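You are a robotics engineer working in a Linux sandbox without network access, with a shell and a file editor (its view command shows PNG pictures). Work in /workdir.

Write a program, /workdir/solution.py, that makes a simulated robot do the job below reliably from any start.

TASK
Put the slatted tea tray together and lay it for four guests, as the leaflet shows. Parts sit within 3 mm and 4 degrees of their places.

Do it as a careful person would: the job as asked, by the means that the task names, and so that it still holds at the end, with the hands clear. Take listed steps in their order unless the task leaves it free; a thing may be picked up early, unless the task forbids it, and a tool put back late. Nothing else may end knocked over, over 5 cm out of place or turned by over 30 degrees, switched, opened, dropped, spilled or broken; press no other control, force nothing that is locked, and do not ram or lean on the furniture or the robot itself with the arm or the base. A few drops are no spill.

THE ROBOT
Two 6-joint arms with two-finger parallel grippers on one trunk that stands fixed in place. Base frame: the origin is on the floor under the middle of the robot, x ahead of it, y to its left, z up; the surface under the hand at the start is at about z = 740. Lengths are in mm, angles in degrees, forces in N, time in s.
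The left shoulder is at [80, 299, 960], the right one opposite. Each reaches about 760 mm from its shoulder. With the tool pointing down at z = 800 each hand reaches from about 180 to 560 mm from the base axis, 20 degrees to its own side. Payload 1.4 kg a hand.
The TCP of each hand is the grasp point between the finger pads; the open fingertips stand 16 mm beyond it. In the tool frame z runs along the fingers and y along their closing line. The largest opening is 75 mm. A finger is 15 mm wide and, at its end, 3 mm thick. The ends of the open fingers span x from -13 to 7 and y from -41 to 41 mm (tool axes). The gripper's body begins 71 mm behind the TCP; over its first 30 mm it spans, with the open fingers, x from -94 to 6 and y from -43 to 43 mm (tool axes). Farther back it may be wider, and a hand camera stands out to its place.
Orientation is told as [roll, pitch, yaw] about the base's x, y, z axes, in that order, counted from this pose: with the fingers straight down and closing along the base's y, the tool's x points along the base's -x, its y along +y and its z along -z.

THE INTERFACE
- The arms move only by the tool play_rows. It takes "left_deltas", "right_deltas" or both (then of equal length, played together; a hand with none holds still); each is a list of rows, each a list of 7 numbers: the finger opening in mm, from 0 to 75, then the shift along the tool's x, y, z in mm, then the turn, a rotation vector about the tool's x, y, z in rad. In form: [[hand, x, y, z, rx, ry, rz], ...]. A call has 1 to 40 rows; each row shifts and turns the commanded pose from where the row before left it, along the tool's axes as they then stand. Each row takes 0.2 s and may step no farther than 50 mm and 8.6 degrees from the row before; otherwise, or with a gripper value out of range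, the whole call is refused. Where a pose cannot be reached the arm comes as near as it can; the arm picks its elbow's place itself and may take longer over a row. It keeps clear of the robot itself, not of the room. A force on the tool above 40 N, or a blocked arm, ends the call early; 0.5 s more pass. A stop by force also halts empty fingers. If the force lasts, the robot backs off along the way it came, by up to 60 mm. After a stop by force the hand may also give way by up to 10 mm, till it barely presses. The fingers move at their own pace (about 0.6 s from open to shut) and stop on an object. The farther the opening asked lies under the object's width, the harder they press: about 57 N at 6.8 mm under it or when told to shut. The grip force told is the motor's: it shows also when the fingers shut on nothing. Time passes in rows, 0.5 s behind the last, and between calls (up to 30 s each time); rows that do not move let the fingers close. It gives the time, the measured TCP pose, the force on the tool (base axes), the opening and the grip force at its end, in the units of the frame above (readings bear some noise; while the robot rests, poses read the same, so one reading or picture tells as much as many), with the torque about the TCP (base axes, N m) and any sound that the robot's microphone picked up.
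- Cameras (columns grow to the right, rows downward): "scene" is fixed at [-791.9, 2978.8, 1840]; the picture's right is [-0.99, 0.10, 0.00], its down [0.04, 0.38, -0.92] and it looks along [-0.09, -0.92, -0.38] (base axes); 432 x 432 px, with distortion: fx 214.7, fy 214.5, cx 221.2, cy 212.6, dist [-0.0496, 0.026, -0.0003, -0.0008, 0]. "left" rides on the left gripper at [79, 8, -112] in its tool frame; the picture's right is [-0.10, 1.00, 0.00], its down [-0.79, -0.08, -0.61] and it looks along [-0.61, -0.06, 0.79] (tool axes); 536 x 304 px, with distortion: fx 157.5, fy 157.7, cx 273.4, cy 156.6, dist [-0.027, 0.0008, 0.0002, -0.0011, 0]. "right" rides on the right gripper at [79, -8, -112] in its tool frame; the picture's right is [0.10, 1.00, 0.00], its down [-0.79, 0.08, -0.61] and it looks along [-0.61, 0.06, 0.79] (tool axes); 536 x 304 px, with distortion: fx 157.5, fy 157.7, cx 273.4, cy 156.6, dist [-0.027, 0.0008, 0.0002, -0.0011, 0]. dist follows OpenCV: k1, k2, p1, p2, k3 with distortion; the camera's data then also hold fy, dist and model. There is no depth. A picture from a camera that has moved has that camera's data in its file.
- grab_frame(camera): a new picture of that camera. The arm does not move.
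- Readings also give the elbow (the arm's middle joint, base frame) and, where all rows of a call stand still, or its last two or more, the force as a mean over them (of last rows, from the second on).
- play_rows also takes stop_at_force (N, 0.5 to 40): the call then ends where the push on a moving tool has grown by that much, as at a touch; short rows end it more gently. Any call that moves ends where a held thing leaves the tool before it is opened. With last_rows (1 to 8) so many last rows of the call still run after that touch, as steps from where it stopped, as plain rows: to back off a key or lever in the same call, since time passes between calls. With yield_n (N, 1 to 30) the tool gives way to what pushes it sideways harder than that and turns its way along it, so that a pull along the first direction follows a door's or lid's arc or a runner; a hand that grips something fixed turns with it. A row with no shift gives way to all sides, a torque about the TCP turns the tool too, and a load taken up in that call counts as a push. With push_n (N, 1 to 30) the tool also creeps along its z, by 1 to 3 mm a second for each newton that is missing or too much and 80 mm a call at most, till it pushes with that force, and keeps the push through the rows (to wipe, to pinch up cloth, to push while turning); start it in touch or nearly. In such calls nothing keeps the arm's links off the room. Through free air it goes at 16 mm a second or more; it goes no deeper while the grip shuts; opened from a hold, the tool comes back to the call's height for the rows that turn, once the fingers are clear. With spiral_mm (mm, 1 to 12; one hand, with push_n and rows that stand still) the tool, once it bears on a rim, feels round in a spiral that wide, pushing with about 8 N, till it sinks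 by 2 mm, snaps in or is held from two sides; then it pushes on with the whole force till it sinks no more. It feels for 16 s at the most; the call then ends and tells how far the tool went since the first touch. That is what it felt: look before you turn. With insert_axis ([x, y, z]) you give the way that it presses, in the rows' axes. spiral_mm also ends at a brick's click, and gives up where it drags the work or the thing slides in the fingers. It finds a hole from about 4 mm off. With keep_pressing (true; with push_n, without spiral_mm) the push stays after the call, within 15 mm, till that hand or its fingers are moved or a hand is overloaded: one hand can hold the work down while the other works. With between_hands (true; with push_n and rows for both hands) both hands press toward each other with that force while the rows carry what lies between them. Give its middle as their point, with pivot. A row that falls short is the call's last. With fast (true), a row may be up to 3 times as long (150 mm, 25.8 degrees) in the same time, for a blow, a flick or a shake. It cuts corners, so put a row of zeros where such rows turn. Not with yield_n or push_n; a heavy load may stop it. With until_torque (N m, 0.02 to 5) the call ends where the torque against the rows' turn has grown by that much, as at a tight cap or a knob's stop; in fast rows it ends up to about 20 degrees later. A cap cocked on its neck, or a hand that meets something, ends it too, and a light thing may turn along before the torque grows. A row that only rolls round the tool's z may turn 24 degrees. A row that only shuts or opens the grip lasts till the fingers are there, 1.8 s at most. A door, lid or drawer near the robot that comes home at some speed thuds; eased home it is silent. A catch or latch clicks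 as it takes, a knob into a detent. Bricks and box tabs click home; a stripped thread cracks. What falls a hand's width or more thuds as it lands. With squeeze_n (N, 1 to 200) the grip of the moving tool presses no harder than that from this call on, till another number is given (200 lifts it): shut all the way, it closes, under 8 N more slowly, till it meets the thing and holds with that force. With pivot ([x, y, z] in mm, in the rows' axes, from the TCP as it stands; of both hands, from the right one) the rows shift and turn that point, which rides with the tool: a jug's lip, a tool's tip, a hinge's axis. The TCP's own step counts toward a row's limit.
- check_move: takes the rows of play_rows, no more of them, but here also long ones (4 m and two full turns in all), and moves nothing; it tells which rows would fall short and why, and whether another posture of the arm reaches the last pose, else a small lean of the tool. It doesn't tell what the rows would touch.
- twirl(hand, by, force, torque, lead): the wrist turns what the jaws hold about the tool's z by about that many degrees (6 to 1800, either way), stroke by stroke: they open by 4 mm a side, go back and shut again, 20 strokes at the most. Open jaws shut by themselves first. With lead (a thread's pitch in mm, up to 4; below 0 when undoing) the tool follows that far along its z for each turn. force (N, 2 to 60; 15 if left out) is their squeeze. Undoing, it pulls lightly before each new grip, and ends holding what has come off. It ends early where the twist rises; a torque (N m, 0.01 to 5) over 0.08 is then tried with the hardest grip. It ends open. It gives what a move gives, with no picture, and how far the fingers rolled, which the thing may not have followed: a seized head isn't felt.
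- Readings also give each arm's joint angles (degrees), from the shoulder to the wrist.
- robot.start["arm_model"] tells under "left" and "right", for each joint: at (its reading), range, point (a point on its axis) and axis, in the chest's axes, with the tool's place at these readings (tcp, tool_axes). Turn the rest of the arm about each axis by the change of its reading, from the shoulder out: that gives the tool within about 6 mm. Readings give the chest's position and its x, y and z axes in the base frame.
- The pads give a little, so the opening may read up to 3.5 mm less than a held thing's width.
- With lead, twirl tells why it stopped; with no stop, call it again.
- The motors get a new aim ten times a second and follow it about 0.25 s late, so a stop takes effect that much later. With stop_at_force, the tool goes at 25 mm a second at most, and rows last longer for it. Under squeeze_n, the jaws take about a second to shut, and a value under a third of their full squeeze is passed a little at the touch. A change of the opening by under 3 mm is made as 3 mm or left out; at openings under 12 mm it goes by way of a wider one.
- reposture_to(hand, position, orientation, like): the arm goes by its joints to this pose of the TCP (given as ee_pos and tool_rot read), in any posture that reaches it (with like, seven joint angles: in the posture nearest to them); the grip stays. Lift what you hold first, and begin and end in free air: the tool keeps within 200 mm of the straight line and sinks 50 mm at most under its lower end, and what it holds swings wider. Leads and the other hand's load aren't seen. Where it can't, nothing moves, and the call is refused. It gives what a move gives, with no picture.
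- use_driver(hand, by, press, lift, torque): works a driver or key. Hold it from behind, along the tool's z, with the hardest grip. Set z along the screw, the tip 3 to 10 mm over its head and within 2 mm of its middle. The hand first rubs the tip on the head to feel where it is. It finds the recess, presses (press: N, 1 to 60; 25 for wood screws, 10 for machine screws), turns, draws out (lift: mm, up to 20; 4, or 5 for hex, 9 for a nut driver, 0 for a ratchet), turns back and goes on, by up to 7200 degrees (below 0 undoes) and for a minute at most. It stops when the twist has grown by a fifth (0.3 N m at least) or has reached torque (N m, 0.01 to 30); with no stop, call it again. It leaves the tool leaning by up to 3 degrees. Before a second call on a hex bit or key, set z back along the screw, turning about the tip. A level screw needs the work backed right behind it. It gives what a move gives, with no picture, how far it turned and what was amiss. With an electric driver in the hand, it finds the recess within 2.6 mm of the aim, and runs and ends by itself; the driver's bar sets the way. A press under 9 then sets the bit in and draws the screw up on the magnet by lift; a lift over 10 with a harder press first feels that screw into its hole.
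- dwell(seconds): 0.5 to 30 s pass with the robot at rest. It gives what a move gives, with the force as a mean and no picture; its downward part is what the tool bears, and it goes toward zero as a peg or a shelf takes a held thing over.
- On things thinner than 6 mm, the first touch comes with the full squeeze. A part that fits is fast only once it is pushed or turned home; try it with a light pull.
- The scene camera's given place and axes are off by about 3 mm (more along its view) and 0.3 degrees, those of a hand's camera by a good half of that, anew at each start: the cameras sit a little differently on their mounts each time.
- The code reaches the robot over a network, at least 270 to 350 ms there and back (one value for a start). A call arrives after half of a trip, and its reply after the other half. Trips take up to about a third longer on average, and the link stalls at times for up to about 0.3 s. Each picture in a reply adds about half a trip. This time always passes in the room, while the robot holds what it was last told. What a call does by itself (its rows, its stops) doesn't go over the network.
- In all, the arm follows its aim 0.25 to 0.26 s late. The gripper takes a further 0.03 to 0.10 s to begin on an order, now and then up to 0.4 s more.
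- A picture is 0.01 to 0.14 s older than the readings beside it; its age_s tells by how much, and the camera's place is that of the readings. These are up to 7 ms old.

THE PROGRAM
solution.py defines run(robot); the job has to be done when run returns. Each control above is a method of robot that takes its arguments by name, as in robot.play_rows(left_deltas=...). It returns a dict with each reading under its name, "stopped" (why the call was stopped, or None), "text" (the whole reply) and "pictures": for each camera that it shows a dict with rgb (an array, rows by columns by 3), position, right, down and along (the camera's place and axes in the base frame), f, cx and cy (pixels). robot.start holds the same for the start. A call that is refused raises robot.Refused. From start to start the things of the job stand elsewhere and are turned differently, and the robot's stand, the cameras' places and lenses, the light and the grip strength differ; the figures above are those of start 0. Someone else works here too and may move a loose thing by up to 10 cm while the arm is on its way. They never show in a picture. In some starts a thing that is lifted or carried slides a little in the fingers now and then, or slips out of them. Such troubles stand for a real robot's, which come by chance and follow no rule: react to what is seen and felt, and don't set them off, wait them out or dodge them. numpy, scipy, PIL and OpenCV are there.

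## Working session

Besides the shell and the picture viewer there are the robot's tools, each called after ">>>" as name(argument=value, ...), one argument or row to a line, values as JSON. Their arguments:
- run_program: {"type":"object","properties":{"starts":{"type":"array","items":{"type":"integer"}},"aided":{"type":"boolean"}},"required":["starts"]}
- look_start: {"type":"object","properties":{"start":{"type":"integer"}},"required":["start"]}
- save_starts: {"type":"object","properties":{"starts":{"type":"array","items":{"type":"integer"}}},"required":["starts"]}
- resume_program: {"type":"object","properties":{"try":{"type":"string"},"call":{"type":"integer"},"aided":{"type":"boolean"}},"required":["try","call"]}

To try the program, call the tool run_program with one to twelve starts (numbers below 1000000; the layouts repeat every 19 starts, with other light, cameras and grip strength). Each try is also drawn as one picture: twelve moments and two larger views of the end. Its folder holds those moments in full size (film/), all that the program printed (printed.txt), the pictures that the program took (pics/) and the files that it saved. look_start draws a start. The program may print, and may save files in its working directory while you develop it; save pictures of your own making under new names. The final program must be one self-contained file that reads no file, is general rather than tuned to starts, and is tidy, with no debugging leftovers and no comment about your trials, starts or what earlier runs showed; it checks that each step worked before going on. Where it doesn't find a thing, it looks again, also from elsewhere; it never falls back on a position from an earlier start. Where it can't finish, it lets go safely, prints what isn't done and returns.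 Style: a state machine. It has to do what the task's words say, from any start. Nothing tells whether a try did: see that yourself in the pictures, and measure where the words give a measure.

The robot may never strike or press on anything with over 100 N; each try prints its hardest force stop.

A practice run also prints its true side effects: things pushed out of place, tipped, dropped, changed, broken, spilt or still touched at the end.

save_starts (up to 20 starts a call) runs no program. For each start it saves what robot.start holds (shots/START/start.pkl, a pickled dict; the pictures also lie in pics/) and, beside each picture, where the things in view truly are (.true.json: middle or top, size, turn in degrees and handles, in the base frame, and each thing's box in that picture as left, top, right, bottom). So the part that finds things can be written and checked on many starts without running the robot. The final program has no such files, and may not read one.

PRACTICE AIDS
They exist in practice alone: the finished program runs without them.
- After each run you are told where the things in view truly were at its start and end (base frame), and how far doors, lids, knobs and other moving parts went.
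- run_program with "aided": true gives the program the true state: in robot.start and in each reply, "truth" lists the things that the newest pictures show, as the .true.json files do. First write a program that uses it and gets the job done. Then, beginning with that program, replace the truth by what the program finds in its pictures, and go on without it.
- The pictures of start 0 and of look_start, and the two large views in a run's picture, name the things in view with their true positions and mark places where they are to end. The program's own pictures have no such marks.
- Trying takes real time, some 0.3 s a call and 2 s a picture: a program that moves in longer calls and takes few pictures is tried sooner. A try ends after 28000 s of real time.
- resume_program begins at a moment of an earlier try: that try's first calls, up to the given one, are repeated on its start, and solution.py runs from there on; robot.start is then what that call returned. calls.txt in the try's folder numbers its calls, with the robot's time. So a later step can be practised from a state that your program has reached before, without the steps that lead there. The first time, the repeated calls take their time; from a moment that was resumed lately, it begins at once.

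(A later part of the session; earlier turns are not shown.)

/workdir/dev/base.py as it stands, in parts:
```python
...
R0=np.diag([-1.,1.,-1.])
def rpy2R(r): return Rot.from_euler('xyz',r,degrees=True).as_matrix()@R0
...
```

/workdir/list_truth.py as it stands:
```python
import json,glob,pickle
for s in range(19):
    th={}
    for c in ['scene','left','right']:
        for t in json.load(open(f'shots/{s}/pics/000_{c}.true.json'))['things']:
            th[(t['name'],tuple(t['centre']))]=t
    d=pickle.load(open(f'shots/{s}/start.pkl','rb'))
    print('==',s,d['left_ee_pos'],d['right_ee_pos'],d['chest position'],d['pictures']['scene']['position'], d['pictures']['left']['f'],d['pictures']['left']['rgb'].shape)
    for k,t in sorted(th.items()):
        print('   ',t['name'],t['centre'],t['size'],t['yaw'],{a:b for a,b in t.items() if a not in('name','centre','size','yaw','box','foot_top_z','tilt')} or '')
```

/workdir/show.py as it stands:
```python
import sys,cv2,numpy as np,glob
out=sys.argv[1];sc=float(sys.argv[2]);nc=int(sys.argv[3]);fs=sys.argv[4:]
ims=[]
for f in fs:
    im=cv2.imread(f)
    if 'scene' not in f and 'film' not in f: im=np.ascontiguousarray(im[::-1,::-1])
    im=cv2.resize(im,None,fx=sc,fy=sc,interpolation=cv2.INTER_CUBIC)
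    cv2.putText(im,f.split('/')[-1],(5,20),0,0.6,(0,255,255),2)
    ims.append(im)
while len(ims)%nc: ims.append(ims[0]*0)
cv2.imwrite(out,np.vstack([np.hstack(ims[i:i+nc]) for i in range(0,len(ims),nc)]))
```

>>> run_program(
  starts=[12],
  aided=true,
)

```text
start 12: the program ran to its end; ended at 128 s after 97 calls; force stops 0; side effects: none; picture: runs/004_start12/film.png
truly, at the start (base frame, mm): drip pan middle [322.0, 605.0, 752.0], turned -3.0 degrees; slat middle [223.0, 81.0, 746.0], turned -2.0 degrees; slat middle [289.0, 61.0, 746.0], turned -5.0 degrees; slat middle [359.0, 77.0, 746.0], turned -6.0 degrees; slat middle [416.0, 115.0, 746.0], turned -2.0 degrees; slat middle [475.0, 91.0, 746.0], turned 1.0 degrees; slat middle [621.0, 97.0, 746.0], turned -77.0 degrees; clay teapot middle [407.0, 774.0, 768.0], turned 155.0 degrees; clay teapot lid middle [300.0, 735.0, 754.0], turned -104.0 degrees; tea pitcher middle [342.0, -135.0, 773.0], turned 150.0 degrees; tea sieve middle [599.0, -5.0, 753.0], turned 88.0 degrees; tasting cup middle [551.0, 534.0, 756.0], turned 33.0 degrees; tasting cup middle [464.0, 448.0, 756.0], turned -72.0 degrees; tasting cup middle [475.0, 298.0, 756.0], turned 150.0 degrees; tea tray frame middle [320.0, 350.0, 764.0], turned -90.0 degrees
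truly, at the end (base frame, mm): drip pan middle [322.0, 605.0, 752.0], turned -3.0 degrees; slat middle [223.0, 81.0, 746.0], turned -2.0 degrees; slat middle [289.0, 61.0, 746.0], turned -5.0 degrees; slat middle [359.0, 77.0, 746.0], turned -6.0 degrees; slat middle [416.0, 115.0, 746.0], turned -2.0 degrees; slat middle [475.0, 91.0, 746.0], turned 1.0 degrees; slat middle [621.0, 97.0, 746.0], turned -77.0 degrees; clay teapot middle [407.0, 774.0, 768.0], turned 155.0 degrees; tea pitcher middle [342.0, -135.0, 773.0], turned 150.0 degrees; tea sieve middle [599.0, -5.0, 753.0], turned 88.0 degrees; tasting cup middle [551.0, 534.0, 756.0], turned 33.0 degrees; tasting cup middle [464.0, 448.0, 756.0], turned -72.0 degrees; tasting cup middle [475.0, 298.0, 756.0], turned 150.0 degrees; tasting cup middle [555.0, 272.0, 756.0], turned -16.0 degrees; leaflet middle [716.0, 397.0, 873.0], turned -94.0 degrees
4.] [ 0  0 90] got [320.9, 418.8, 838.7] [-0.3, -0.2, 89.2] None
left cmd [320. 350. 894.] [0 0 0] got [317.7, 351.5, 890.7] [-0.2, 0.8, 0.8] None
left cmd [320. 280. 834.] [  0   0 -90] got [318.9, 281.6, 834.4] [-0.8, -0.2, -88.9] None
left cmd [320. 350. 904.] [  0   0 -90] got [317.9, 346.8, 899.6] [-0.7, -0.2, -89.9] None
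left cmd [400. 350. 954.] [0 0 0] got [399.1, 349.0, 954.7] [-0.1, -0.4, -0.7] None
left cmd [382. 605. 902.] [0 0 0] got [380.7, 603.5, 906.0] [0.5, -0.1, 0.1] None
left cmd [382. 605. 822.] [0 0 0] got [381.8, 606.0, 831.6] [0.7, -0.4, 0.0] None
left cmd [322. 665. 822.] [ 0  0 90] got [321.9, 664.1, 821.6] [0.3, 0.1, 89.5] None
left cmd [322. 605. 892.] [ 0  0 90] got [319.4, 608.5, 885.5] [0.3, 0.1, 90.0] None
left cmd [322. 605. 912.] [ 0  0 45] got [319.0, 605.5, 913.3] [0.1, -0.1, 45.8] None
skip [407. 774. 898.] [0, 0, 55]
skip [407. 774. 828.] [0, 0, 55]
left cmd [387. 734. 823.] [  0 -30  55] got [387.0, 730.6, 830.1] [0.1, -29.7, 54.3] None
skip [407. 774. 828.] [0, 0, 20]
skip [407. 774. 828.] [0, 0, 100]
skip [407. 774. 828.] [0, 0, 140]
skip [407. 774. 828.] [0, 0, 60]
skip [417. 794. 828.] [0, 10, 60]
skip [300. 735. 844.] [0, 0, 55]
skip [310. 755. 799.] [0, 0, 55]
skip [300. 735. 799.] [0, 0, 90]
left cmd [300. 735. 799.] [  0 -30  90] got [301.5, 731.5, 792.8] [0.6, -29.1, 88.8] None
skip [300. 735. 904.] [0, 0, 55]
left cmd [350. 450. 950.] [0 0 0] got [346.8, 450.9, 944.8] [-0.2, 0.9, 0.5] None
skip [551. 534. 876.] [0, 0, 0]
skip [581. 534. 816.] [0, 0, 0]
skip [551. 534. 806.] [0, 0, 0]
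left cmd [551. 534. 816.] [  0 -30   0] got [547.5, 531.7, 818.5] [0.1, -29.3, -0.7] None
skip [551. 534. 906.] [0, 0, 0]
left cmd [350. 100. 950.] [  0   0 -30] got [349.1, 101.9, 950.1] [0.1, -0.4, -30.2] None
skip [ 342. -135.  903.] [0, 0, -55]
skip [ 342. -135.  838.] [0, 0, -55]
left cmd [322. -95. 838.] [  0 -30 -55] got [325.2, -96.2, 845.9] [-0.5, -30.6, -54.3] None
skip [ 342. -135.  838.] [0, 0, -10]
skip [ 342. -135.  838.] [0, 0, -100]
skip [ 342. -135.  838.] [0, 0, -140]
skip [ 352. -155.  838.] [0, 0, -60]
skip [ 342. -135.  923.] [0, 0, -55]
left cmd [599.  -5. 903.] [  0 -40 -30] got [601.3, -8.7, 915.6] [0.3, -41.8, -30.6] None
skip [599.  -5. 813.] [0, -30, -30]
skip [599.  -5. 798.] [0, -30, -30]
left cmd [569.  15. 798.] [  0 -45 -30] got [565.7, 13.2, 792.9] [0.1, -44.4, -30.3] None
skip [599.  -5. 813.] [0, -20, -30]
left cmd [599.  -5. 903.] [  0 -40 -30] got [600.3, -6.7, 916.0] [0.0, -41.6, -30.1] None
```

```bash
cd /workdir; ls runs; grep -c . runs/004_start12/printed.txt; grep -v None runs/004_start12/printed.txt
```

```text
002_start4
003_start0
004_start12
77
{'name': 'leaflet', 'centre': [716.0, 397.0, 873.0], 'size': [420.0, 193.0, 265.0], 'yaw': -94.0, 'tilt': 0, 'foot_top_z': [740.0, 1005.0]}
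skip [706.51219006 548.02973701 983.        ] [0, -65, -4.0]
skip [407. 774. 898.] [0, 0, 55]
skip [407. 774. 828.] [0, 0, 55]
skip [407. 774. 828.] [0, 0, 20]
skip [407. 774. 828.] [0, 0, 100]
skip [407. 774. 828.] [0, 0, 140]
skip [407. 774. 828.] [0, 0, 60]
skip [417. 794. 828.] [0, 10, 60]
skip [300. 735. 844.] [0, 0, 55]
skip [310. 755. 799.] [0, 0, 55]
skip [300. 735. 799.] [0, 0, 90]
skip [300. 735. 904.] [0, 0, 55]
skip [551. 534. 876.] [0, 0, 0]
skip [581. 534. 816.] [0, 0, 0]
skip [551. 534. 806.] [0, 0, 0]
skip [551. 534. 906.] [0, 0, 0]
skip [ 342. -135.  903.] [0, 0, -55]
skip [ 342. -135.  838.] [0, 0, -55]
skip [ 342. -135.  838.] [0, 0, -10]
skip [ 342. -135.  838.] [0, 0, -100]
skip [ 342. -135.  838.] [0, 0, -140]
skip [ 352. -155.  838.] [0, 0, -60]
skip [ 342. -135.  923.] [0, 0, -55]
skip [599.  -5. 813.] [0, -30, -30]
skip [599.  -5. 798.] [0, -30, -30]
skip [599.  -5. 813.] [0, -20, -30]
```

```bash
cd /workdir; cat > showlog.py <<'E'
import sys,cv2,numpy as np,pickle
# showlog log out scale ncol idx... [crop=x0,y0,x1,y1 in flipped picture]
L=pickle.load(open(sys.argv[1],'rb'));out=sys.argv[2];sc=float(sys.argv[3]);nc=int(sys.argv[4])
ims=[];crop=None
for a in sys.argv[5:]:
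    if a.startswith('crop='): crop=[int(x) for x in a[5:].split(',')];continue
    im=np.ascontiguousarray(L[int(a)]['pic']['rgb'][::-1,::-1,::-1])
    if crop: im=im[crop[1]:crop[3],crop[0]:crop[2]]
    im=cv2.resize(im,None,fx=sc,fy=sc,interpolation=cv2.INTER_CUBIC)
    cv2.putText(im,a,(5,20),0,0.6,(0,255,255),2)
    ims.append(im)
while len(ims)%nc: ims.append(ims[0]*0)
cv2.imwrite(out,np.vstack([np.hstack(ims[i:i+nc]) for i in range(0,len(ims),nc)]))
E
python3 -c "
import pickle
L=pickle.load(open('runs/004_start12/log.pkl','rb'));print([(i,l['tag']) for i,l in enumerate(L)])"
python3 showlog.py runs/004_start12/log.pkl v/a.png 3 2 crop=130,130,430,304 6 8 13 14 15 17 18 19
```

```text
[(0, 'a'), (1, 'a'), (2, 'leaf'), (3, 'leaf'), (4, 'leaf'), (5, 'leaf'), (6, 'leaf'), (7, 'leaf'), (8, 'leaf'), (9, 'leaf'), (10, 'leaf'), (11, 'leaf'), (12, 'leaf'), (13, 'leaf'), (14, 'leaf'), (15, 'leaf'), (16, 'leaf'), (17, 'leaf'), (18, 'leaf'), (19, 'leaf'), (20, 'leaf'), (21, 'frame'), (22, 'frame'), (23, 'frame'), (24, 'frame'), (25, 'frame'), (26, 'frame'), (27, 'frame'), (28, 'frame'), (29, 'frame'), (30, 'frame'), (31, 'frame'), (32, 'frame'), (33, 'frame'), (34, 'frame'), (35, 'pan'), (36, 'pan'), (37, 'pan'), (38, 'pan'), (39, 'pan'), (40, 'pot'), (41, 'lid'), (42, 'cup'), (43, 'pitcher'), (44, 'sieve'), (45, 'sieve'), (46, 'sieve')]
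```

View /workdir/v/a.png

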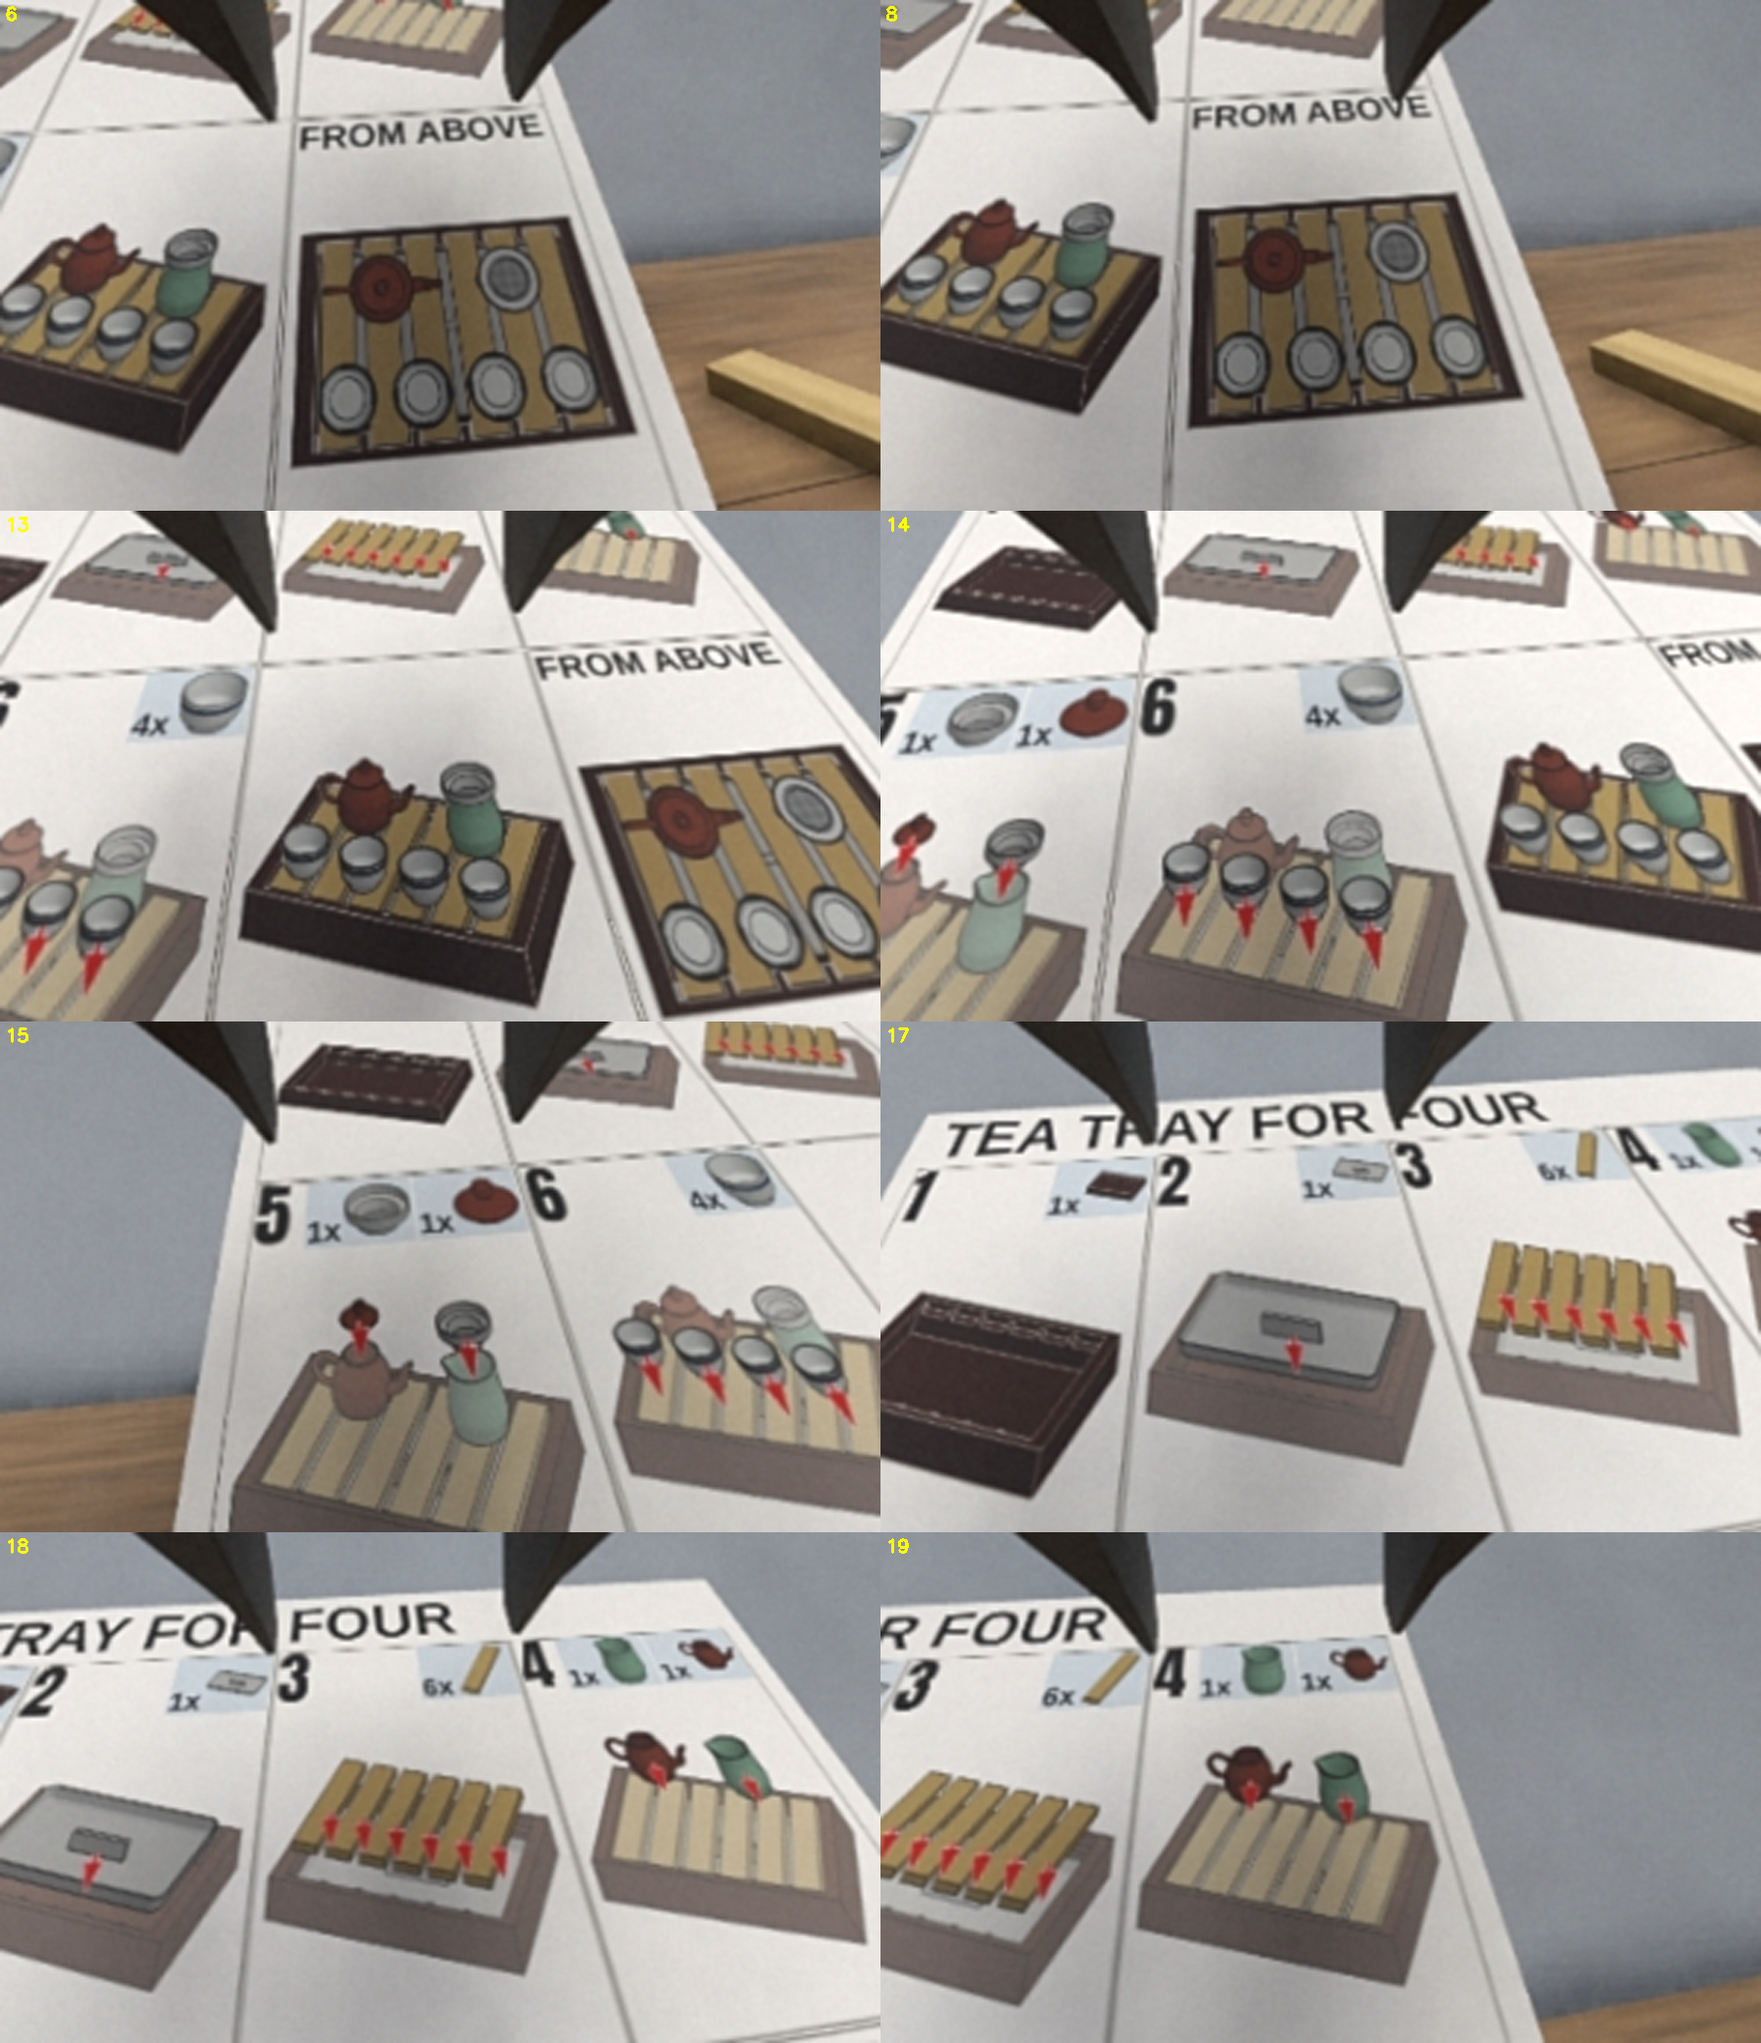

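```bash
cd /workdir; cat > dev/leaf.py <<'E'
import pickle,cv2,numpy as np
L=pickle.load(open('runs/004_start12/log.pkl','rb'))
def K_(p): return np.array([[p['f'],0,p['cx']],[0,p['fy'],p['cy']],[0,0,1]])
def proj(p,xy):
    o,_=cv2.projectPoints(np.c_[xy,np.ones(len(xy))],np.zeros(3),np.zeros(3),K_(p),p['dist']);return o[:,0]
def unproj(p,uv): return cv2.undistortPoints(np.array(uv,float)[:,None],K_(p),p['dist'])[:,0]
S=4;M=20
gx,gy=np.meshgrid(np.arange(-136-M,136+M+.01,1/S),np.arange(88+M,-88-M-.01,-1/S))
def warp(p,H):
    q=cv2.perspectiveTransform(np.c_[gx.ravel(),gy.ravel()][None],H)[0]
    x,y=q[:,0],q[:,1];r2=x*x+y*y;k1,k2,p1,p2,_=p['dist'];k=1+k1*r2+k2*r2*r2
    u=p['f']*(x*k+2*p1*x*y+p2*(r2+2*x*x))+p['cx'];v=p['fy']*(y*k+p1*(r2+2*y*y)+2*p2*x*y)+p['cy']
    return cv2.remap(p['rgb'].astype(np.float32),u.reshape(gx.shape).astype(np.float32),v.reshape(gx.shape).astype(np.float32),cv2.INTER_CUBIC)
C=np.array([[-136,88],[136,88],[136,-88],[-136,-88]],np.float32)
outs=[]
for i in range(4,14):
    p=L[i]['pic'];g=cv2.cvtColor(p['rgb'],cv2.COLOR_RGB2GRAY)
    m=(cv2.GaussianBlur(g,(0,0),.7)<75).astype(np.uint8);m[125:]=0
    cs,_=cv2.findContours(m,cv2.RETR_EXTERNAL,cv2.CHAIN_APPROX_NONE)
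    best=None
    for c in cs:
        h=cv2.convexHull(c);a=cv2.approxPolyDP(h,2.5,True)
        if len(a)==4 and cv2.contourArea(a)>2000 and (best is None or a[:,0,0].mean()<best[:,0].mean()): best=a[:,0].astype(float)
    if best is None: print(i,'no');continue
    b=best[np.argsort(-best[:,1])];top=b[:2][np.argsort(-b[:2,0])];bot=b[2:][np.argsort(b[2:,0])]
    H=cv2.getPerspectiveTransform(C,unproj(p,np.r_[top,bot]).astype(np.float32))
    for it in range(4):
        w=warp(p,H).mean(2);lines=[]
        for side in range(4):
            pts=[]
            for t in np.linspace(-.9,.9,30):
                if side%2==0:
                    x=t*136;s=1 if side==0 else -1;ys=s*(88+np.arange(-6,9,.25));prof=np.array([w[int(round((88+M-y)*S)),int((x+136+M)*S)-6:int((x+136+M)*S)+6].mean() for y in ys]);co=ys
                else:
                    y=t*88;s=1 if side==1 else -1;xs=s*(136+np.arange(-6,9,.25));prof=np.array([w[int((88+M-y)*S)-6:int((88+M-y)*S)+6,int(round((xx+136+M)*S))].mean() for xx in xs]);co=xs
                k0=prof.argmin();half=(prof.min()+prof[-8:].mean())/2;k=k0+np.argmax(prof[k0:]>half)
                c=co[k-1]+(co[k]-co[k-1])*(half-prof[k-1])/(prof[k]-prof[k-1])
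                pts.append((x,c) if side%2==0 else (c,y))
            vx,vy,x0,y0=cv2.fitLine(np.array(pts,np.float32),cv2.DIST_HUBER,0,.01,.01).ravel();lines.append(np.array([vy,-vx,vx*y0-vy*x0]))
        cs=np.array([np.cross(lines[k-1],lines[k]) for k in range(4)]);cs=(cs[:,:2]/cs[:,2:]).astype(np.float32)
        H=H@cv2.getPerspectiveTransform(C,cs)
    print(i,np.abs(cs-C).max())
    w=warp(p,H);outs.append(w/w[:30].mean()*220)
a=np.mean(outs,0);np.save('v/leaf.npy',a)
a=a+1.2*(a-cv2.GaussianBlur(a,(0,0),7))
im=np.clip(a,0,255).astype(np.uint8)[:,:,::-1].copy()
for x in range(-140,141,20): cv2.line(im,(int((x+136+M)*S),0),(int((x+136+M)*S),30),(255,0,0));cv2.putText(im,str(x),(int((x+136+M)*S)-15,45),0,.45,(255,0,0))
for y in range(-80,81,20): cv2.line(im,(0,int((88+M-y)*S)),(30,int((88+M-y)*S)),(255,0,0));cv2.putText(im,str(y),(32,int((88+M-y)*S)+5),0,.45,(255,0,0))
cv2.imwrite('v/a.png',im)
E
python3 dev/leaf.py
```

```text
4 0.10322571
5 0.0028152466
6 0.18972778
7 0.003616333
8 0.0038604736
9 0.07191467
10 0.015716553
11 0.00415802
12 0.011520386
13 1.0298462
```

View /workdir/v/a.png

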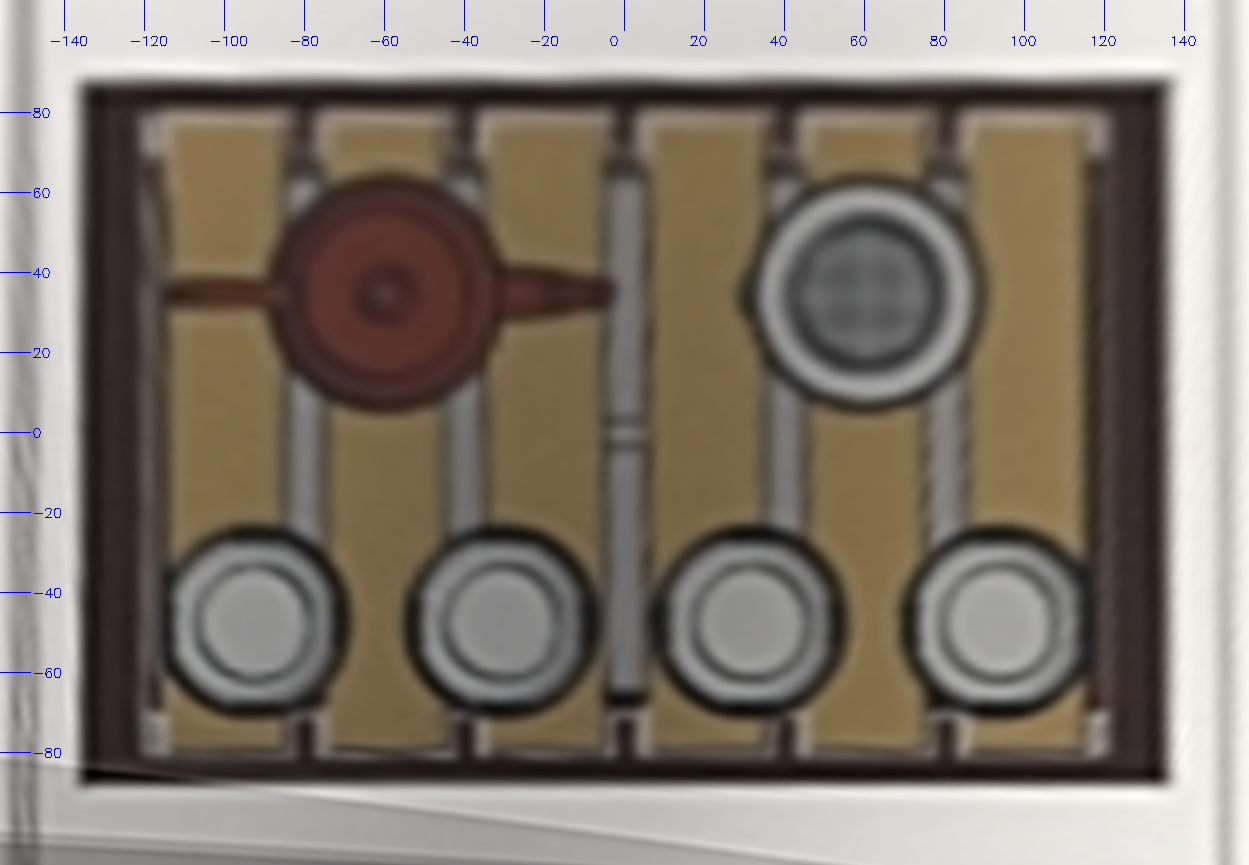

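```bash
cd /workdir; cat > dev/leaf2.py <<'E'
import numpy as np,cv2
from scipy.ndimage import map_coordinates
from scipy.optimize import minimize
a=np.load('v/leaf.npy');S=4;M=20
def samp(im,x,y): return map_coordinates(im,[(88+M-y)*S,(x+136+M)*S],order=1)
g=a.mean(2);th=np.linspace(0,2*np.pi,90,endpoint=False)
def fitc(im,c,r0,r1):
    rs=np.arange(r0,r1,.5)
    f=lambda p:np.var(samp(im,p[0]+np.outer(rs,np.cos(th)),p[1]+np.outer(rs,np.sin(th))*p[2]),axis=1).sum()
    return minimize(f,[*c,1],method='Nelder-Mead').x.round(3)
for c in [(-93,-47),(-31,-47),(31,-47),(93,-47)]: print('cup',fitc(g,c,8,22))
print('pot',fitc(a[:,:,0],(-60,35),2,24));print('sieve',fitc(g,(60,35),15,27))
xs=np.arange(-130,130,.25);pr=np.mean([samp(a[:,:,0]-a[:,:,2],xs,np.full_like(xs,y)) for y in range(-18,-5)],0)
h=(np.percentile(pr,80)+np.percentile(pr,5))/2;k=np.where(np.diff(np.sign(pr-h)))[0];e=xs[k]+.25*(h-pr[k])/(pr[k+1]-pr[k]);print(e.round(1),((e[::2]+e[1::2])/2).round(2))
E
python3 dev/leaf2.py; python3 showlog.py runs/004_start12/log.pkl v/a.png 1.8 2 23 24 26 29 30 32 36 37
```

```text
cup [-93.136 -47.431   1.004]
cup [-31.127 -47.441   0.999]
cup [ 31.281 -47.609   0.989]
cup [ 93.348 -47.67    0.989]
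pot [-59.64   34.735   0.995]
sieve [60.526 34.541  1.001]
[-114.1  -86.1  -73.7  -46.3  -33.5   -6.6    6.9   33.8   46.3   74.6
   86.1  115.5] [-100.13  -60.04  -20.01   20.36   60.46  100.79]
```

View /workdir/v/a.png

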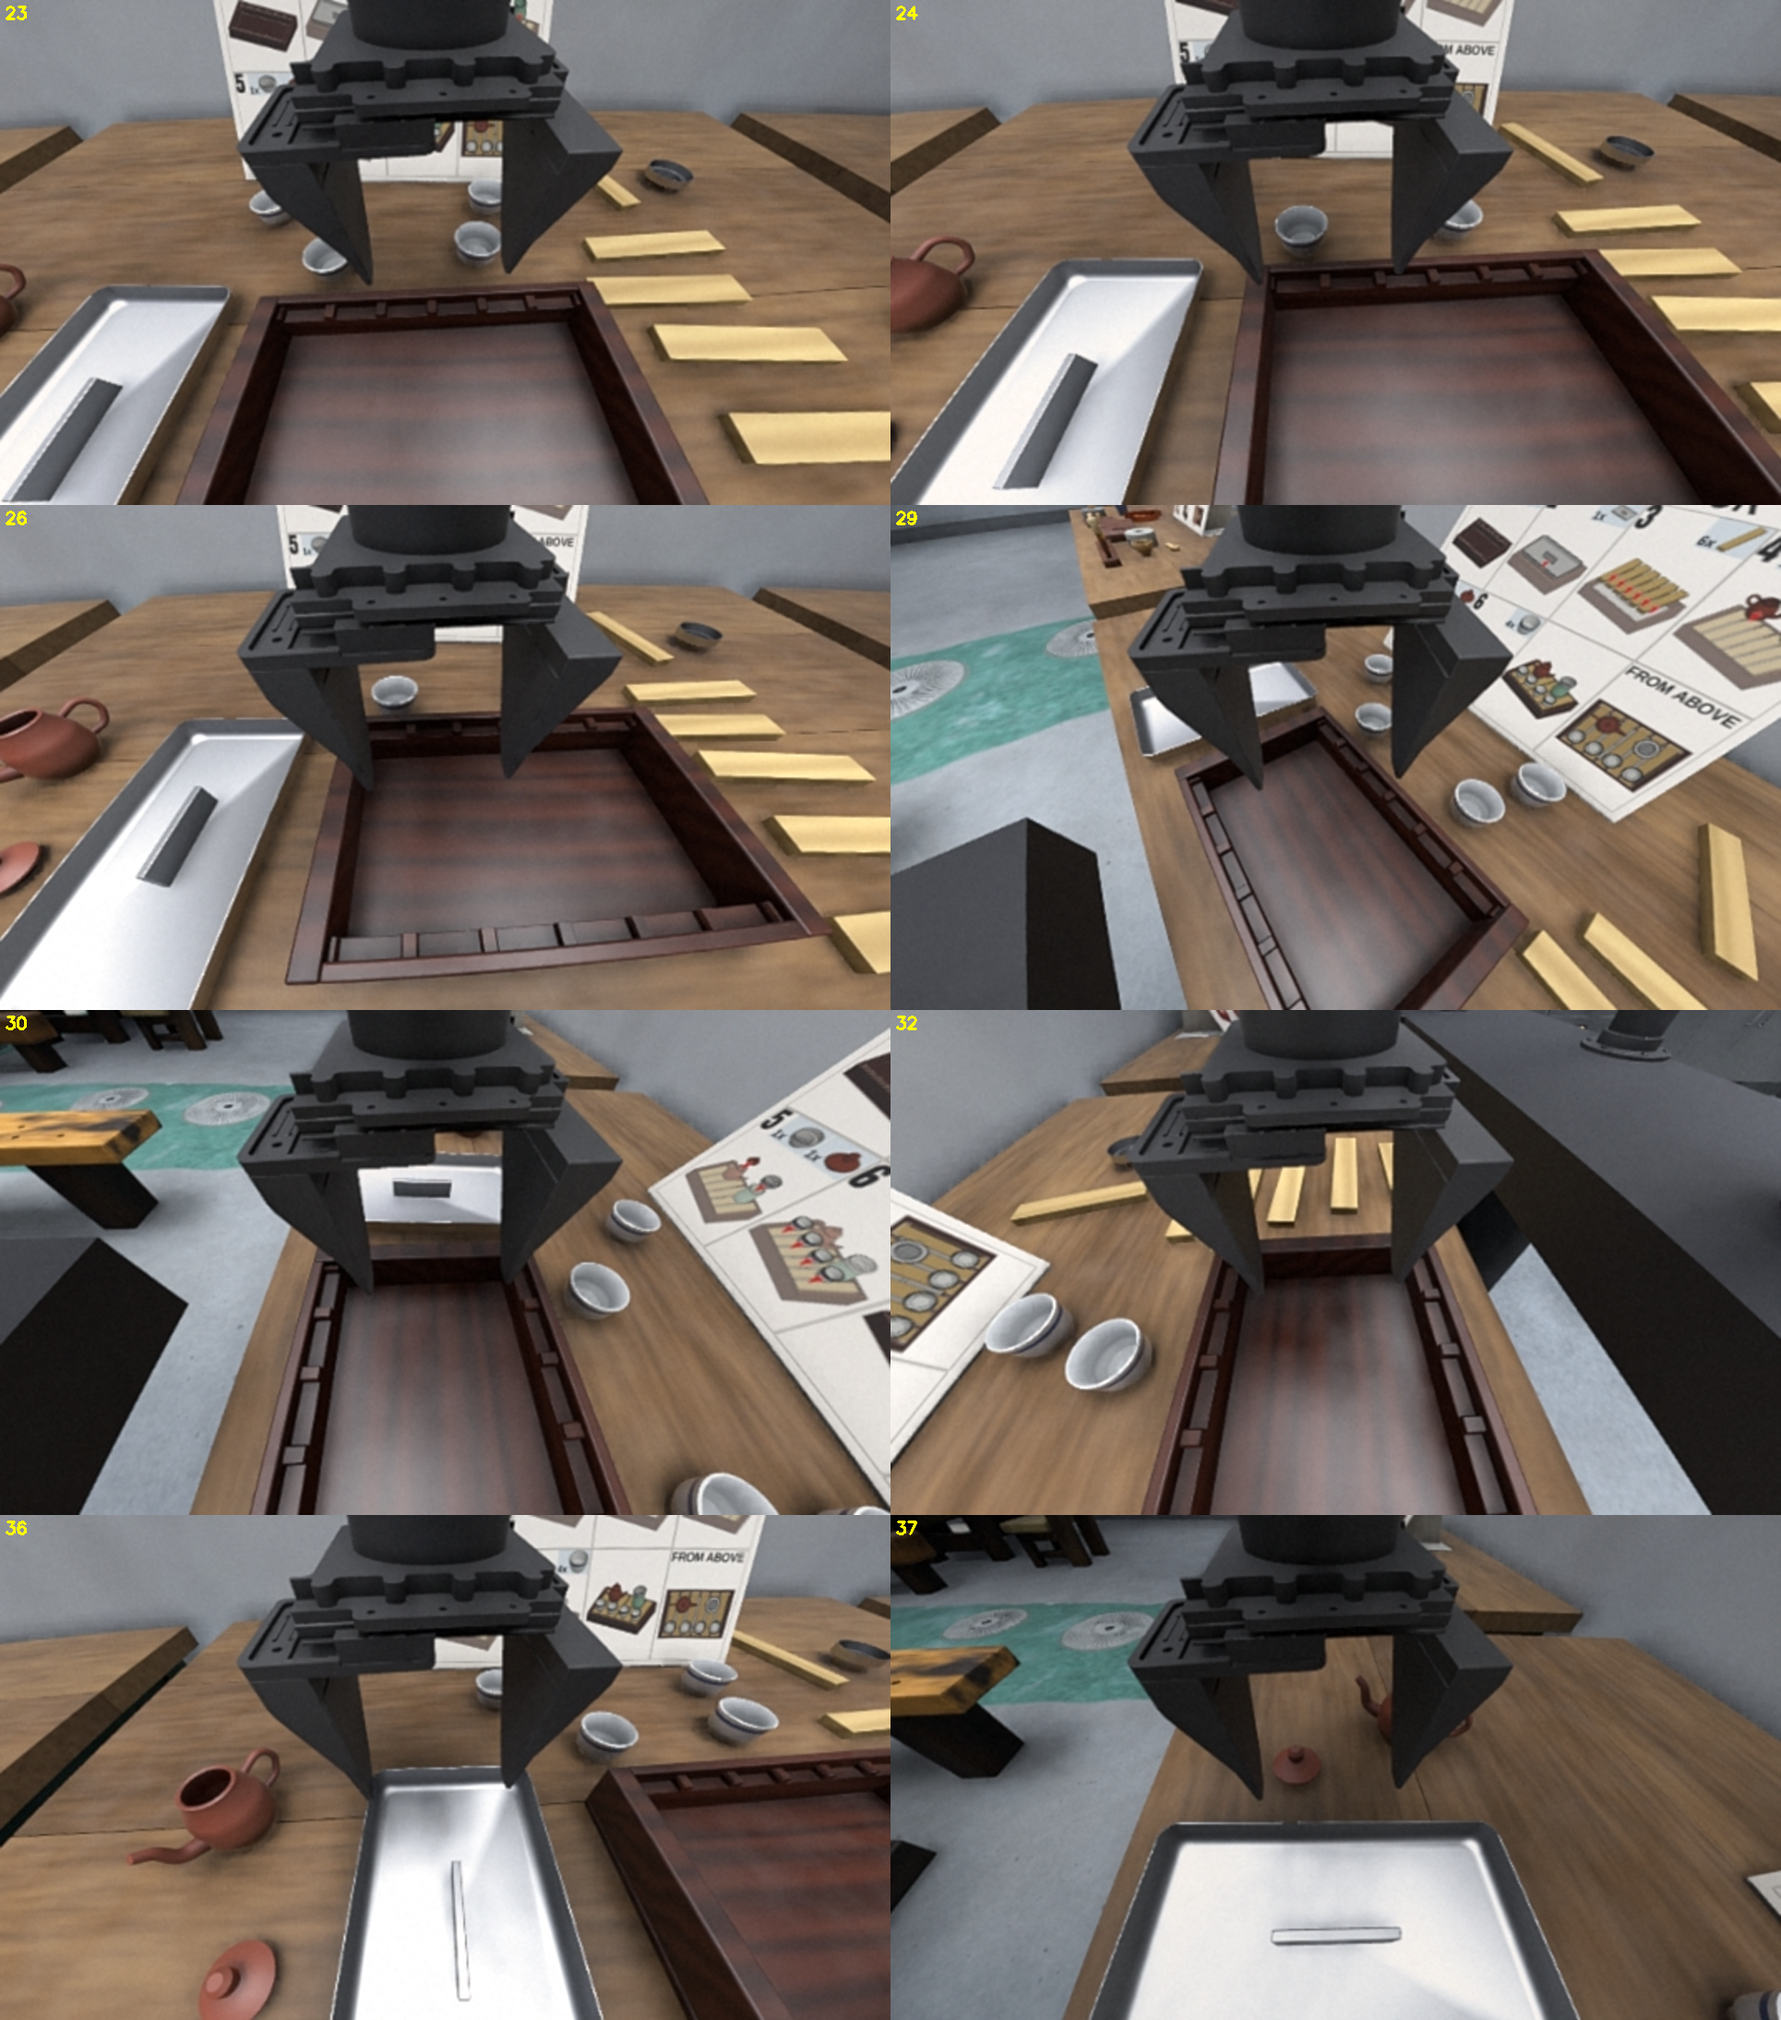

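```bash
cd /workdir
cat > dev/kfit.py <<'E'
import sys;sys.path.insert(0,'dev')
from base import *
from scipy.optimize import least_squares
L=pickle.load(open('runs/004_start12/log.pkl','rb'))
D=[('left',l['read']) for l in L]
for s in range(19):
    d=pickle.load(open(f'shots/{s}/start.pkl','rb'));D+=[('left',d),('right',d)]
def rz(a): return Rot.from_euler('z',a,degrees=True).as_matrix()
def ry(a): return Rot.from_euler('y',a,degrees=True).as_matrix()
def rx(a): return Rot.from_euler('x',a,degrees=True).as_matrix()
def fk(side,j,P):
    s=1 if side=='left' else -1
    r0,l1,l2,o4,o5,l3,tx,tz,z0,o2,ty=P
    A=rz(-s*j[0]);p=np.array([60,300*s,z0])+A@[r0,0,0]
    A=A@ry(j[1]+o2);p=p+A@[0,0,l1]
    A=A@ry(j[3]+o4);p=p+A@[0,0,l2]
    A=A@ry(j[4]+o5-180);A=A@rx(s*(j[5]-90))*1
    B=rz(-s*j[0])@ry(j[1]+o2+j[3]+o4+j[4]+o5-180)
    p=p+B@[0,0,-l3]
    A=A@rz(s*j[6])@R0
    return p+A@[tx,ty,tz],A
def res(P):
    r=[]
    for side,d in D:
        p,R=fk(side,d[side+'_joint angles'],P)
        r.append(np.r_[p-d[side+'_ee_pos'],5*np.degrees(Rot.from_matrix(R@rpy2R(d[side+'_tool_rot']).T).as_rotvec())])
    return np.ravel(r)
o=least_squares(res,[20,264,252,-13.7,13.7,74,43,166.6,960,0,0]);print(o.x.round(2));r=o.fun.reshape(-1,6);print(r.std(0).round(2),np.abs(r).max(0).round(2))
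E
python3 dev/kfit.py
```

```text
[ 2.0140e+01  2.6407e+02  2.5225e+02 -1.3690e+01  1.3720e+01  7.4180e+01
  4.4050e+01  1.6610e+02  9.6006e+02 -3.0000e-02 -2.0000e-02]
[0.21 0.23 0.26 0.21 0.26 0.24] [0.5  0.63 0.76 0.5  0.58 0.53]
```

```bash
cd /workdir; cat > dev/kin.py <<'E'
import numpy as np, pickle, time
from scipy.spatial.transform import Rotation as Rot
R0=np.diag([-1.,1.,-1.])
SIGN={'left':1,'right':-1}
L1,L2,L3,BEND,TOOL=264.,252.24,74.2,13.72,np.array([44.,0,166.1])
QMIN=np.array([-148,-88,2,-88,2,-118.]);QMAX=np.array([173,118,175,88,178,118.])
def rax(i,deg):
    a=np.radians(deg);c,s=np.cos(a),np.sin(a);R=np.zeros(np.shape(a)+(3,3));j,k=(i+1)%3,(i+2)%3
    R[...,i,i]=1;R[...,j,j]=c;R[...,k,k]=c;R[...,k,j]=s;R[...,j,k]=-s
    return R
def rpy2R(r): return rax(2,r[2])@rax(1,r[1])@rax(0,r[0])@R0
def R2rpy(R): return Rot.from_matrix(R@R0.T).as_euler('xyz',degrees=True)
def fk(side,q):
    s=SIGN[side];A=rax(2,-s*q[0]);a,b=np.radians([q[1],q[1]+q[2]-BEND]);B=A@rax(1,q[1]+q[2]+q[3]-180)
    W=np.array([60,300*s,960])+A@[20+L1*np.sin(a)+L2*np.sin(b),0,L1*np.cos(a)+L2*np.cos(b)]-L3*B[:,2]
    R=B@rax(0,s*(q[4]-90))@rax(2,s*q[5])@R0
    return W+R@TOOL,R
def ik(side,p,R):
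    s=SIGN[side];W=p-R@TOOL-[60,300*s,960];az=np.degrees(np.arctan2(W[...,1],W[...,0]))
    M=rax(2,-az)@R@R0;c=np.arctan2(M[...,0,2],M[...,2,2]);u=-np.arcsin(np.clip(M[...,1,2],-1,1));v=np.arctan2(M[...,1,0],M[...,1,1])
    r=np.hypot(W[...,0],W[...,1])+L3*np.sin(c)-20;z=W[...,2]+L3*np.cos(c);d=np.hypot(r,z)
    e=np.arccos(np.clip((d*d-L1*L1-L2*L2)/(2*L1*L2),-1,1));a=np.arctan2(r,z)-np.arctan2(L2*np.sin(e),L1+L2*np.cos(e))
    a,e,c,u,v=map(np.degrees,(a,e,c,u,v))
    q=np.stack([-s*az,a,e+BEND,c+180-a-e-BEND,90+s*u,s*v],-1)
    return q,np.minimum(L1+L2-d,np.minimum(q-QMIN,QMAX-q).min(-1))
E
cat > dev/exlib.py <<'E'
LOG=[];MOV=[]
class Arm:
    def __init__(s,robot,side):
        s.r=robot;s.side=side
        st=robot.start;s.o=st
        s.p=np.array(st[side+'_ee_pos'],float);s.R=rpy2R(st[side+'_tool_rot']);s.g=75
    def rows(s,p,R,g=None,step=40,ang=7):
        g=s.g if g is None else g
        rv=Rot.from_matrix(s.R.T@R).as_rotvec()
        n=int(max(1,np.ceil(np.linalg.norm(p-s.p)/step),np.ceil(np.degrees(np.linalg.norm(rv))/ang)))
        d=(p-s.p)/n;rows=[];Rc=s.R
        for i in range(n):
            rows.append([float(g)]+(Rc.T@d).tolist()+(rv/n).tolist());Rc=Rc@Rot.from_rotvec(rv/n).as_matrix()
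        s.p=np.array(p,float);s.R=R;s.g=g
        return rows
    def ok(s,p,R,m=3): return ik(s.side,np.array(p,float),R)[1]>m
    def go(s,p,R,g=None,tag='',still=1,step=40,**k):
        if np.shape(R)==(3,): R=rpy2R(R)
        if not s.ok(p,R,0.5): print('skip',np.round(p),R2rpy(R).round()); return None
        rows=s.rows(np.array(p,float),R,g,step)
        rows+=[[s.g,0,0,0,0,0,0]]*still
        o=s.r.play_rows(**{s.side+'_deltas':rows},**k)
        s.o=o
        MOV.append(dict(side=s.side,tag=tag,cmd=(s.p,s.R),g=s.g,t=o['time'],stopped=o['stopped'],read={k:v for k,v in o.items() if k.startswith(s.side+'_')}))
        if o['stopped']: print(s.side,'cmd',np.round(s.p,1),'got',o[s.side+'_ee_pos'],o[s.side+'_tool_rot'],o['stopped'])
        return o
    def pic(s,tag='',other=None):
        o=s.r.grab_frame(camera=s.side)
        LOG.append(dict(side=s.side,tag=tag,pic=o['pictures'][s.side],truth=o.get('truth'),read={k:v for k,v in s.o.items() if k.startswith(('left_','right_'))},cmd=(s.p,s.R),mov=len(MOV)-1))
        for t in o.get('truth') or []:
            if not any(u['name']==t['name'] and u['centre']==t['centre'] for u in TR): TR.append(t)
        return o
    def shot(s,p,R,tag='',g=None):
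        if s.go(p,R,g,tag): return s.pic(tag)
    def az(s,p): return np.degrees(np.arctan2(p[1]-300*SIGN[s.side],p[0]-60))
    def tilted(s,p,yaw,t0=0,t1=50):
        a=s.az(p)
        for t in range(t0,t1+1,3):
            R=rax(2,a)@rax(1,-t)@rax(2,yaw)@R0
            if s.ok(p,R,8): return R
TR=[]
def find(name): return [t for t in TR if t['name']==name]
def save(): pickle.dump(LOG,open('log.pkl','wb'));pickle.dump(MOV,open('mov.pkl','wb'))
E
cat > dev/ex3.py <<'E'
def run(robot):
    TR.extend(robot.start['truth'])
    rng=np.random.default_rng(1)
    A={s:Arm(robot,s) for s in SIGN}
    home={s:np.array([250,SIGN[s]*480,980.]) for s in SIGN}
    for s in A: A[s].shot(home[s],[0,0,SIGN[s]*20],'home')
    f=np.array(find('tea tray frame')[0]['centre'])
    for s,a in A.items():
        for k in range(12):
            for tr in range(100):
                p=f+[rng.uniform(-60,220),rng.uniform(-300,300),rng.uniform(110,220)]
                if SIGN[s]*p[1]<-150: continue
                R=rax(2,a.az(p))@rax(1,-rng.uniform(-5,35))@rax(2,rng.uniform(-70,70))@R0
                if a.ok(p,R,10) and np.hypot(p[0]-60,p[1]-300*SIGN[s])>220: a.shot(p,R,'rand');break
        for name in ['clay teapot','clay teapot lid','tea pitcher','tea sieve','tasting cup']:
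            t=min(find(name),key=lambda t:t['centre'][0]);c=np.array(t['centre'])
            if (c[1]>0)!=(s=='left'): continue
            top=t['foot_top_z'][1];p=np.r_[c[:2],max(top+32,812)]
            up=p+[0,0,90];Ru=a.tilted(up,0)
            a.shot(up,Ru,name)
            u=rax(2,a.az(p))
            for d,yaw,t0 in [([0,0,0],0,0),([-15,0,0],0,35),([0,0,5],45,0),([0,0,5],90,0),([0,0,5],45,0),([25,0,0],0,0),([0,0,5],-45,0),([0,0,5],-90,0),([0,0,5],-30,20)]:
                R=a.tilted(p+u@d,yaw,t0,42 if yaw==0 else 20)
                if R is not None: a.shot(p+u@d,R,name)
            a.go(up,Ru)
        a.go(home[s],[0,0,SIGN[s]*20])
    s='left' if f[1]>-100 else 'right';a=A[s]
    p=f+[0,0,110];a.go(p+[0,0,50],R0);a.go(p,R0)
    for ax in range(3):
        for d in [2]*7+[-2]*14+[2]*7:
            p=p+np.eye(3)[ax]*d;a.go(p,R0,tag='fric',still=0)
    for ax in range(3):
        R=R0
        for d in [.7]*5+[-.7]*10+[.7]*5:
            R=rax(ax,d)@R;a.go(p,R,tag='fricr',still=0)
    a.go(home[s],[0,0,SIGN[s]*20])
    L,Rr=A['left'],A['right']
    Rr.go([300,-160,980],[0,0,90])
    for yaw in [0,45,90,0,-45,-90,-135]:
        L.go([320,70,930],[0,0,yaw]);Rr.o=L.o;Rr.pic('grip')
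    Rr.go([300,-130,950],[0,-45,80])
    for yaw,g in [(-90,75),(-90,30),(-90,0),(-45,75),(0,75),(45,75)]:
        L.go([320,70,900],[0,0,yaw],g,still=4);Rr.o=L.o;Rr.pic('grip');L.pic('self')
    save()
E
cat dev/kin.py dev/exlib.py dev/ex3.py > solution.py; cd dev; python3 -c "
from kin import *
for s in SIGN:
    q=np.array([10,20,80,50,70,30.]);p,R=fk(s,q);print(ik(s,p,R))
print(ik('right',np.array([300,-160,980.]),rpy2R([0,0,90])),ik('right',np.array([300,-130,950.]),rpy2R([0,-45,80])))
"
```

```text
(array([10., 20., 80., 50., 70., 30.]), np.float64(37.99999999999994))
(array([10., 20., 80., 50., 70., 30.]), np.float64(37.99999999999994))
(array([ 37.47617956,   6.56530834,  97.60189005,  75.83280161,
        90.        , -52.52382044]), np.float64(12.16719839073312)) (array([ 20.68899971, -13.12288841, 128.84499478,  37.23913529,
        52.54943667, -49.99220931]), np.float64(46.155005222980094))
```

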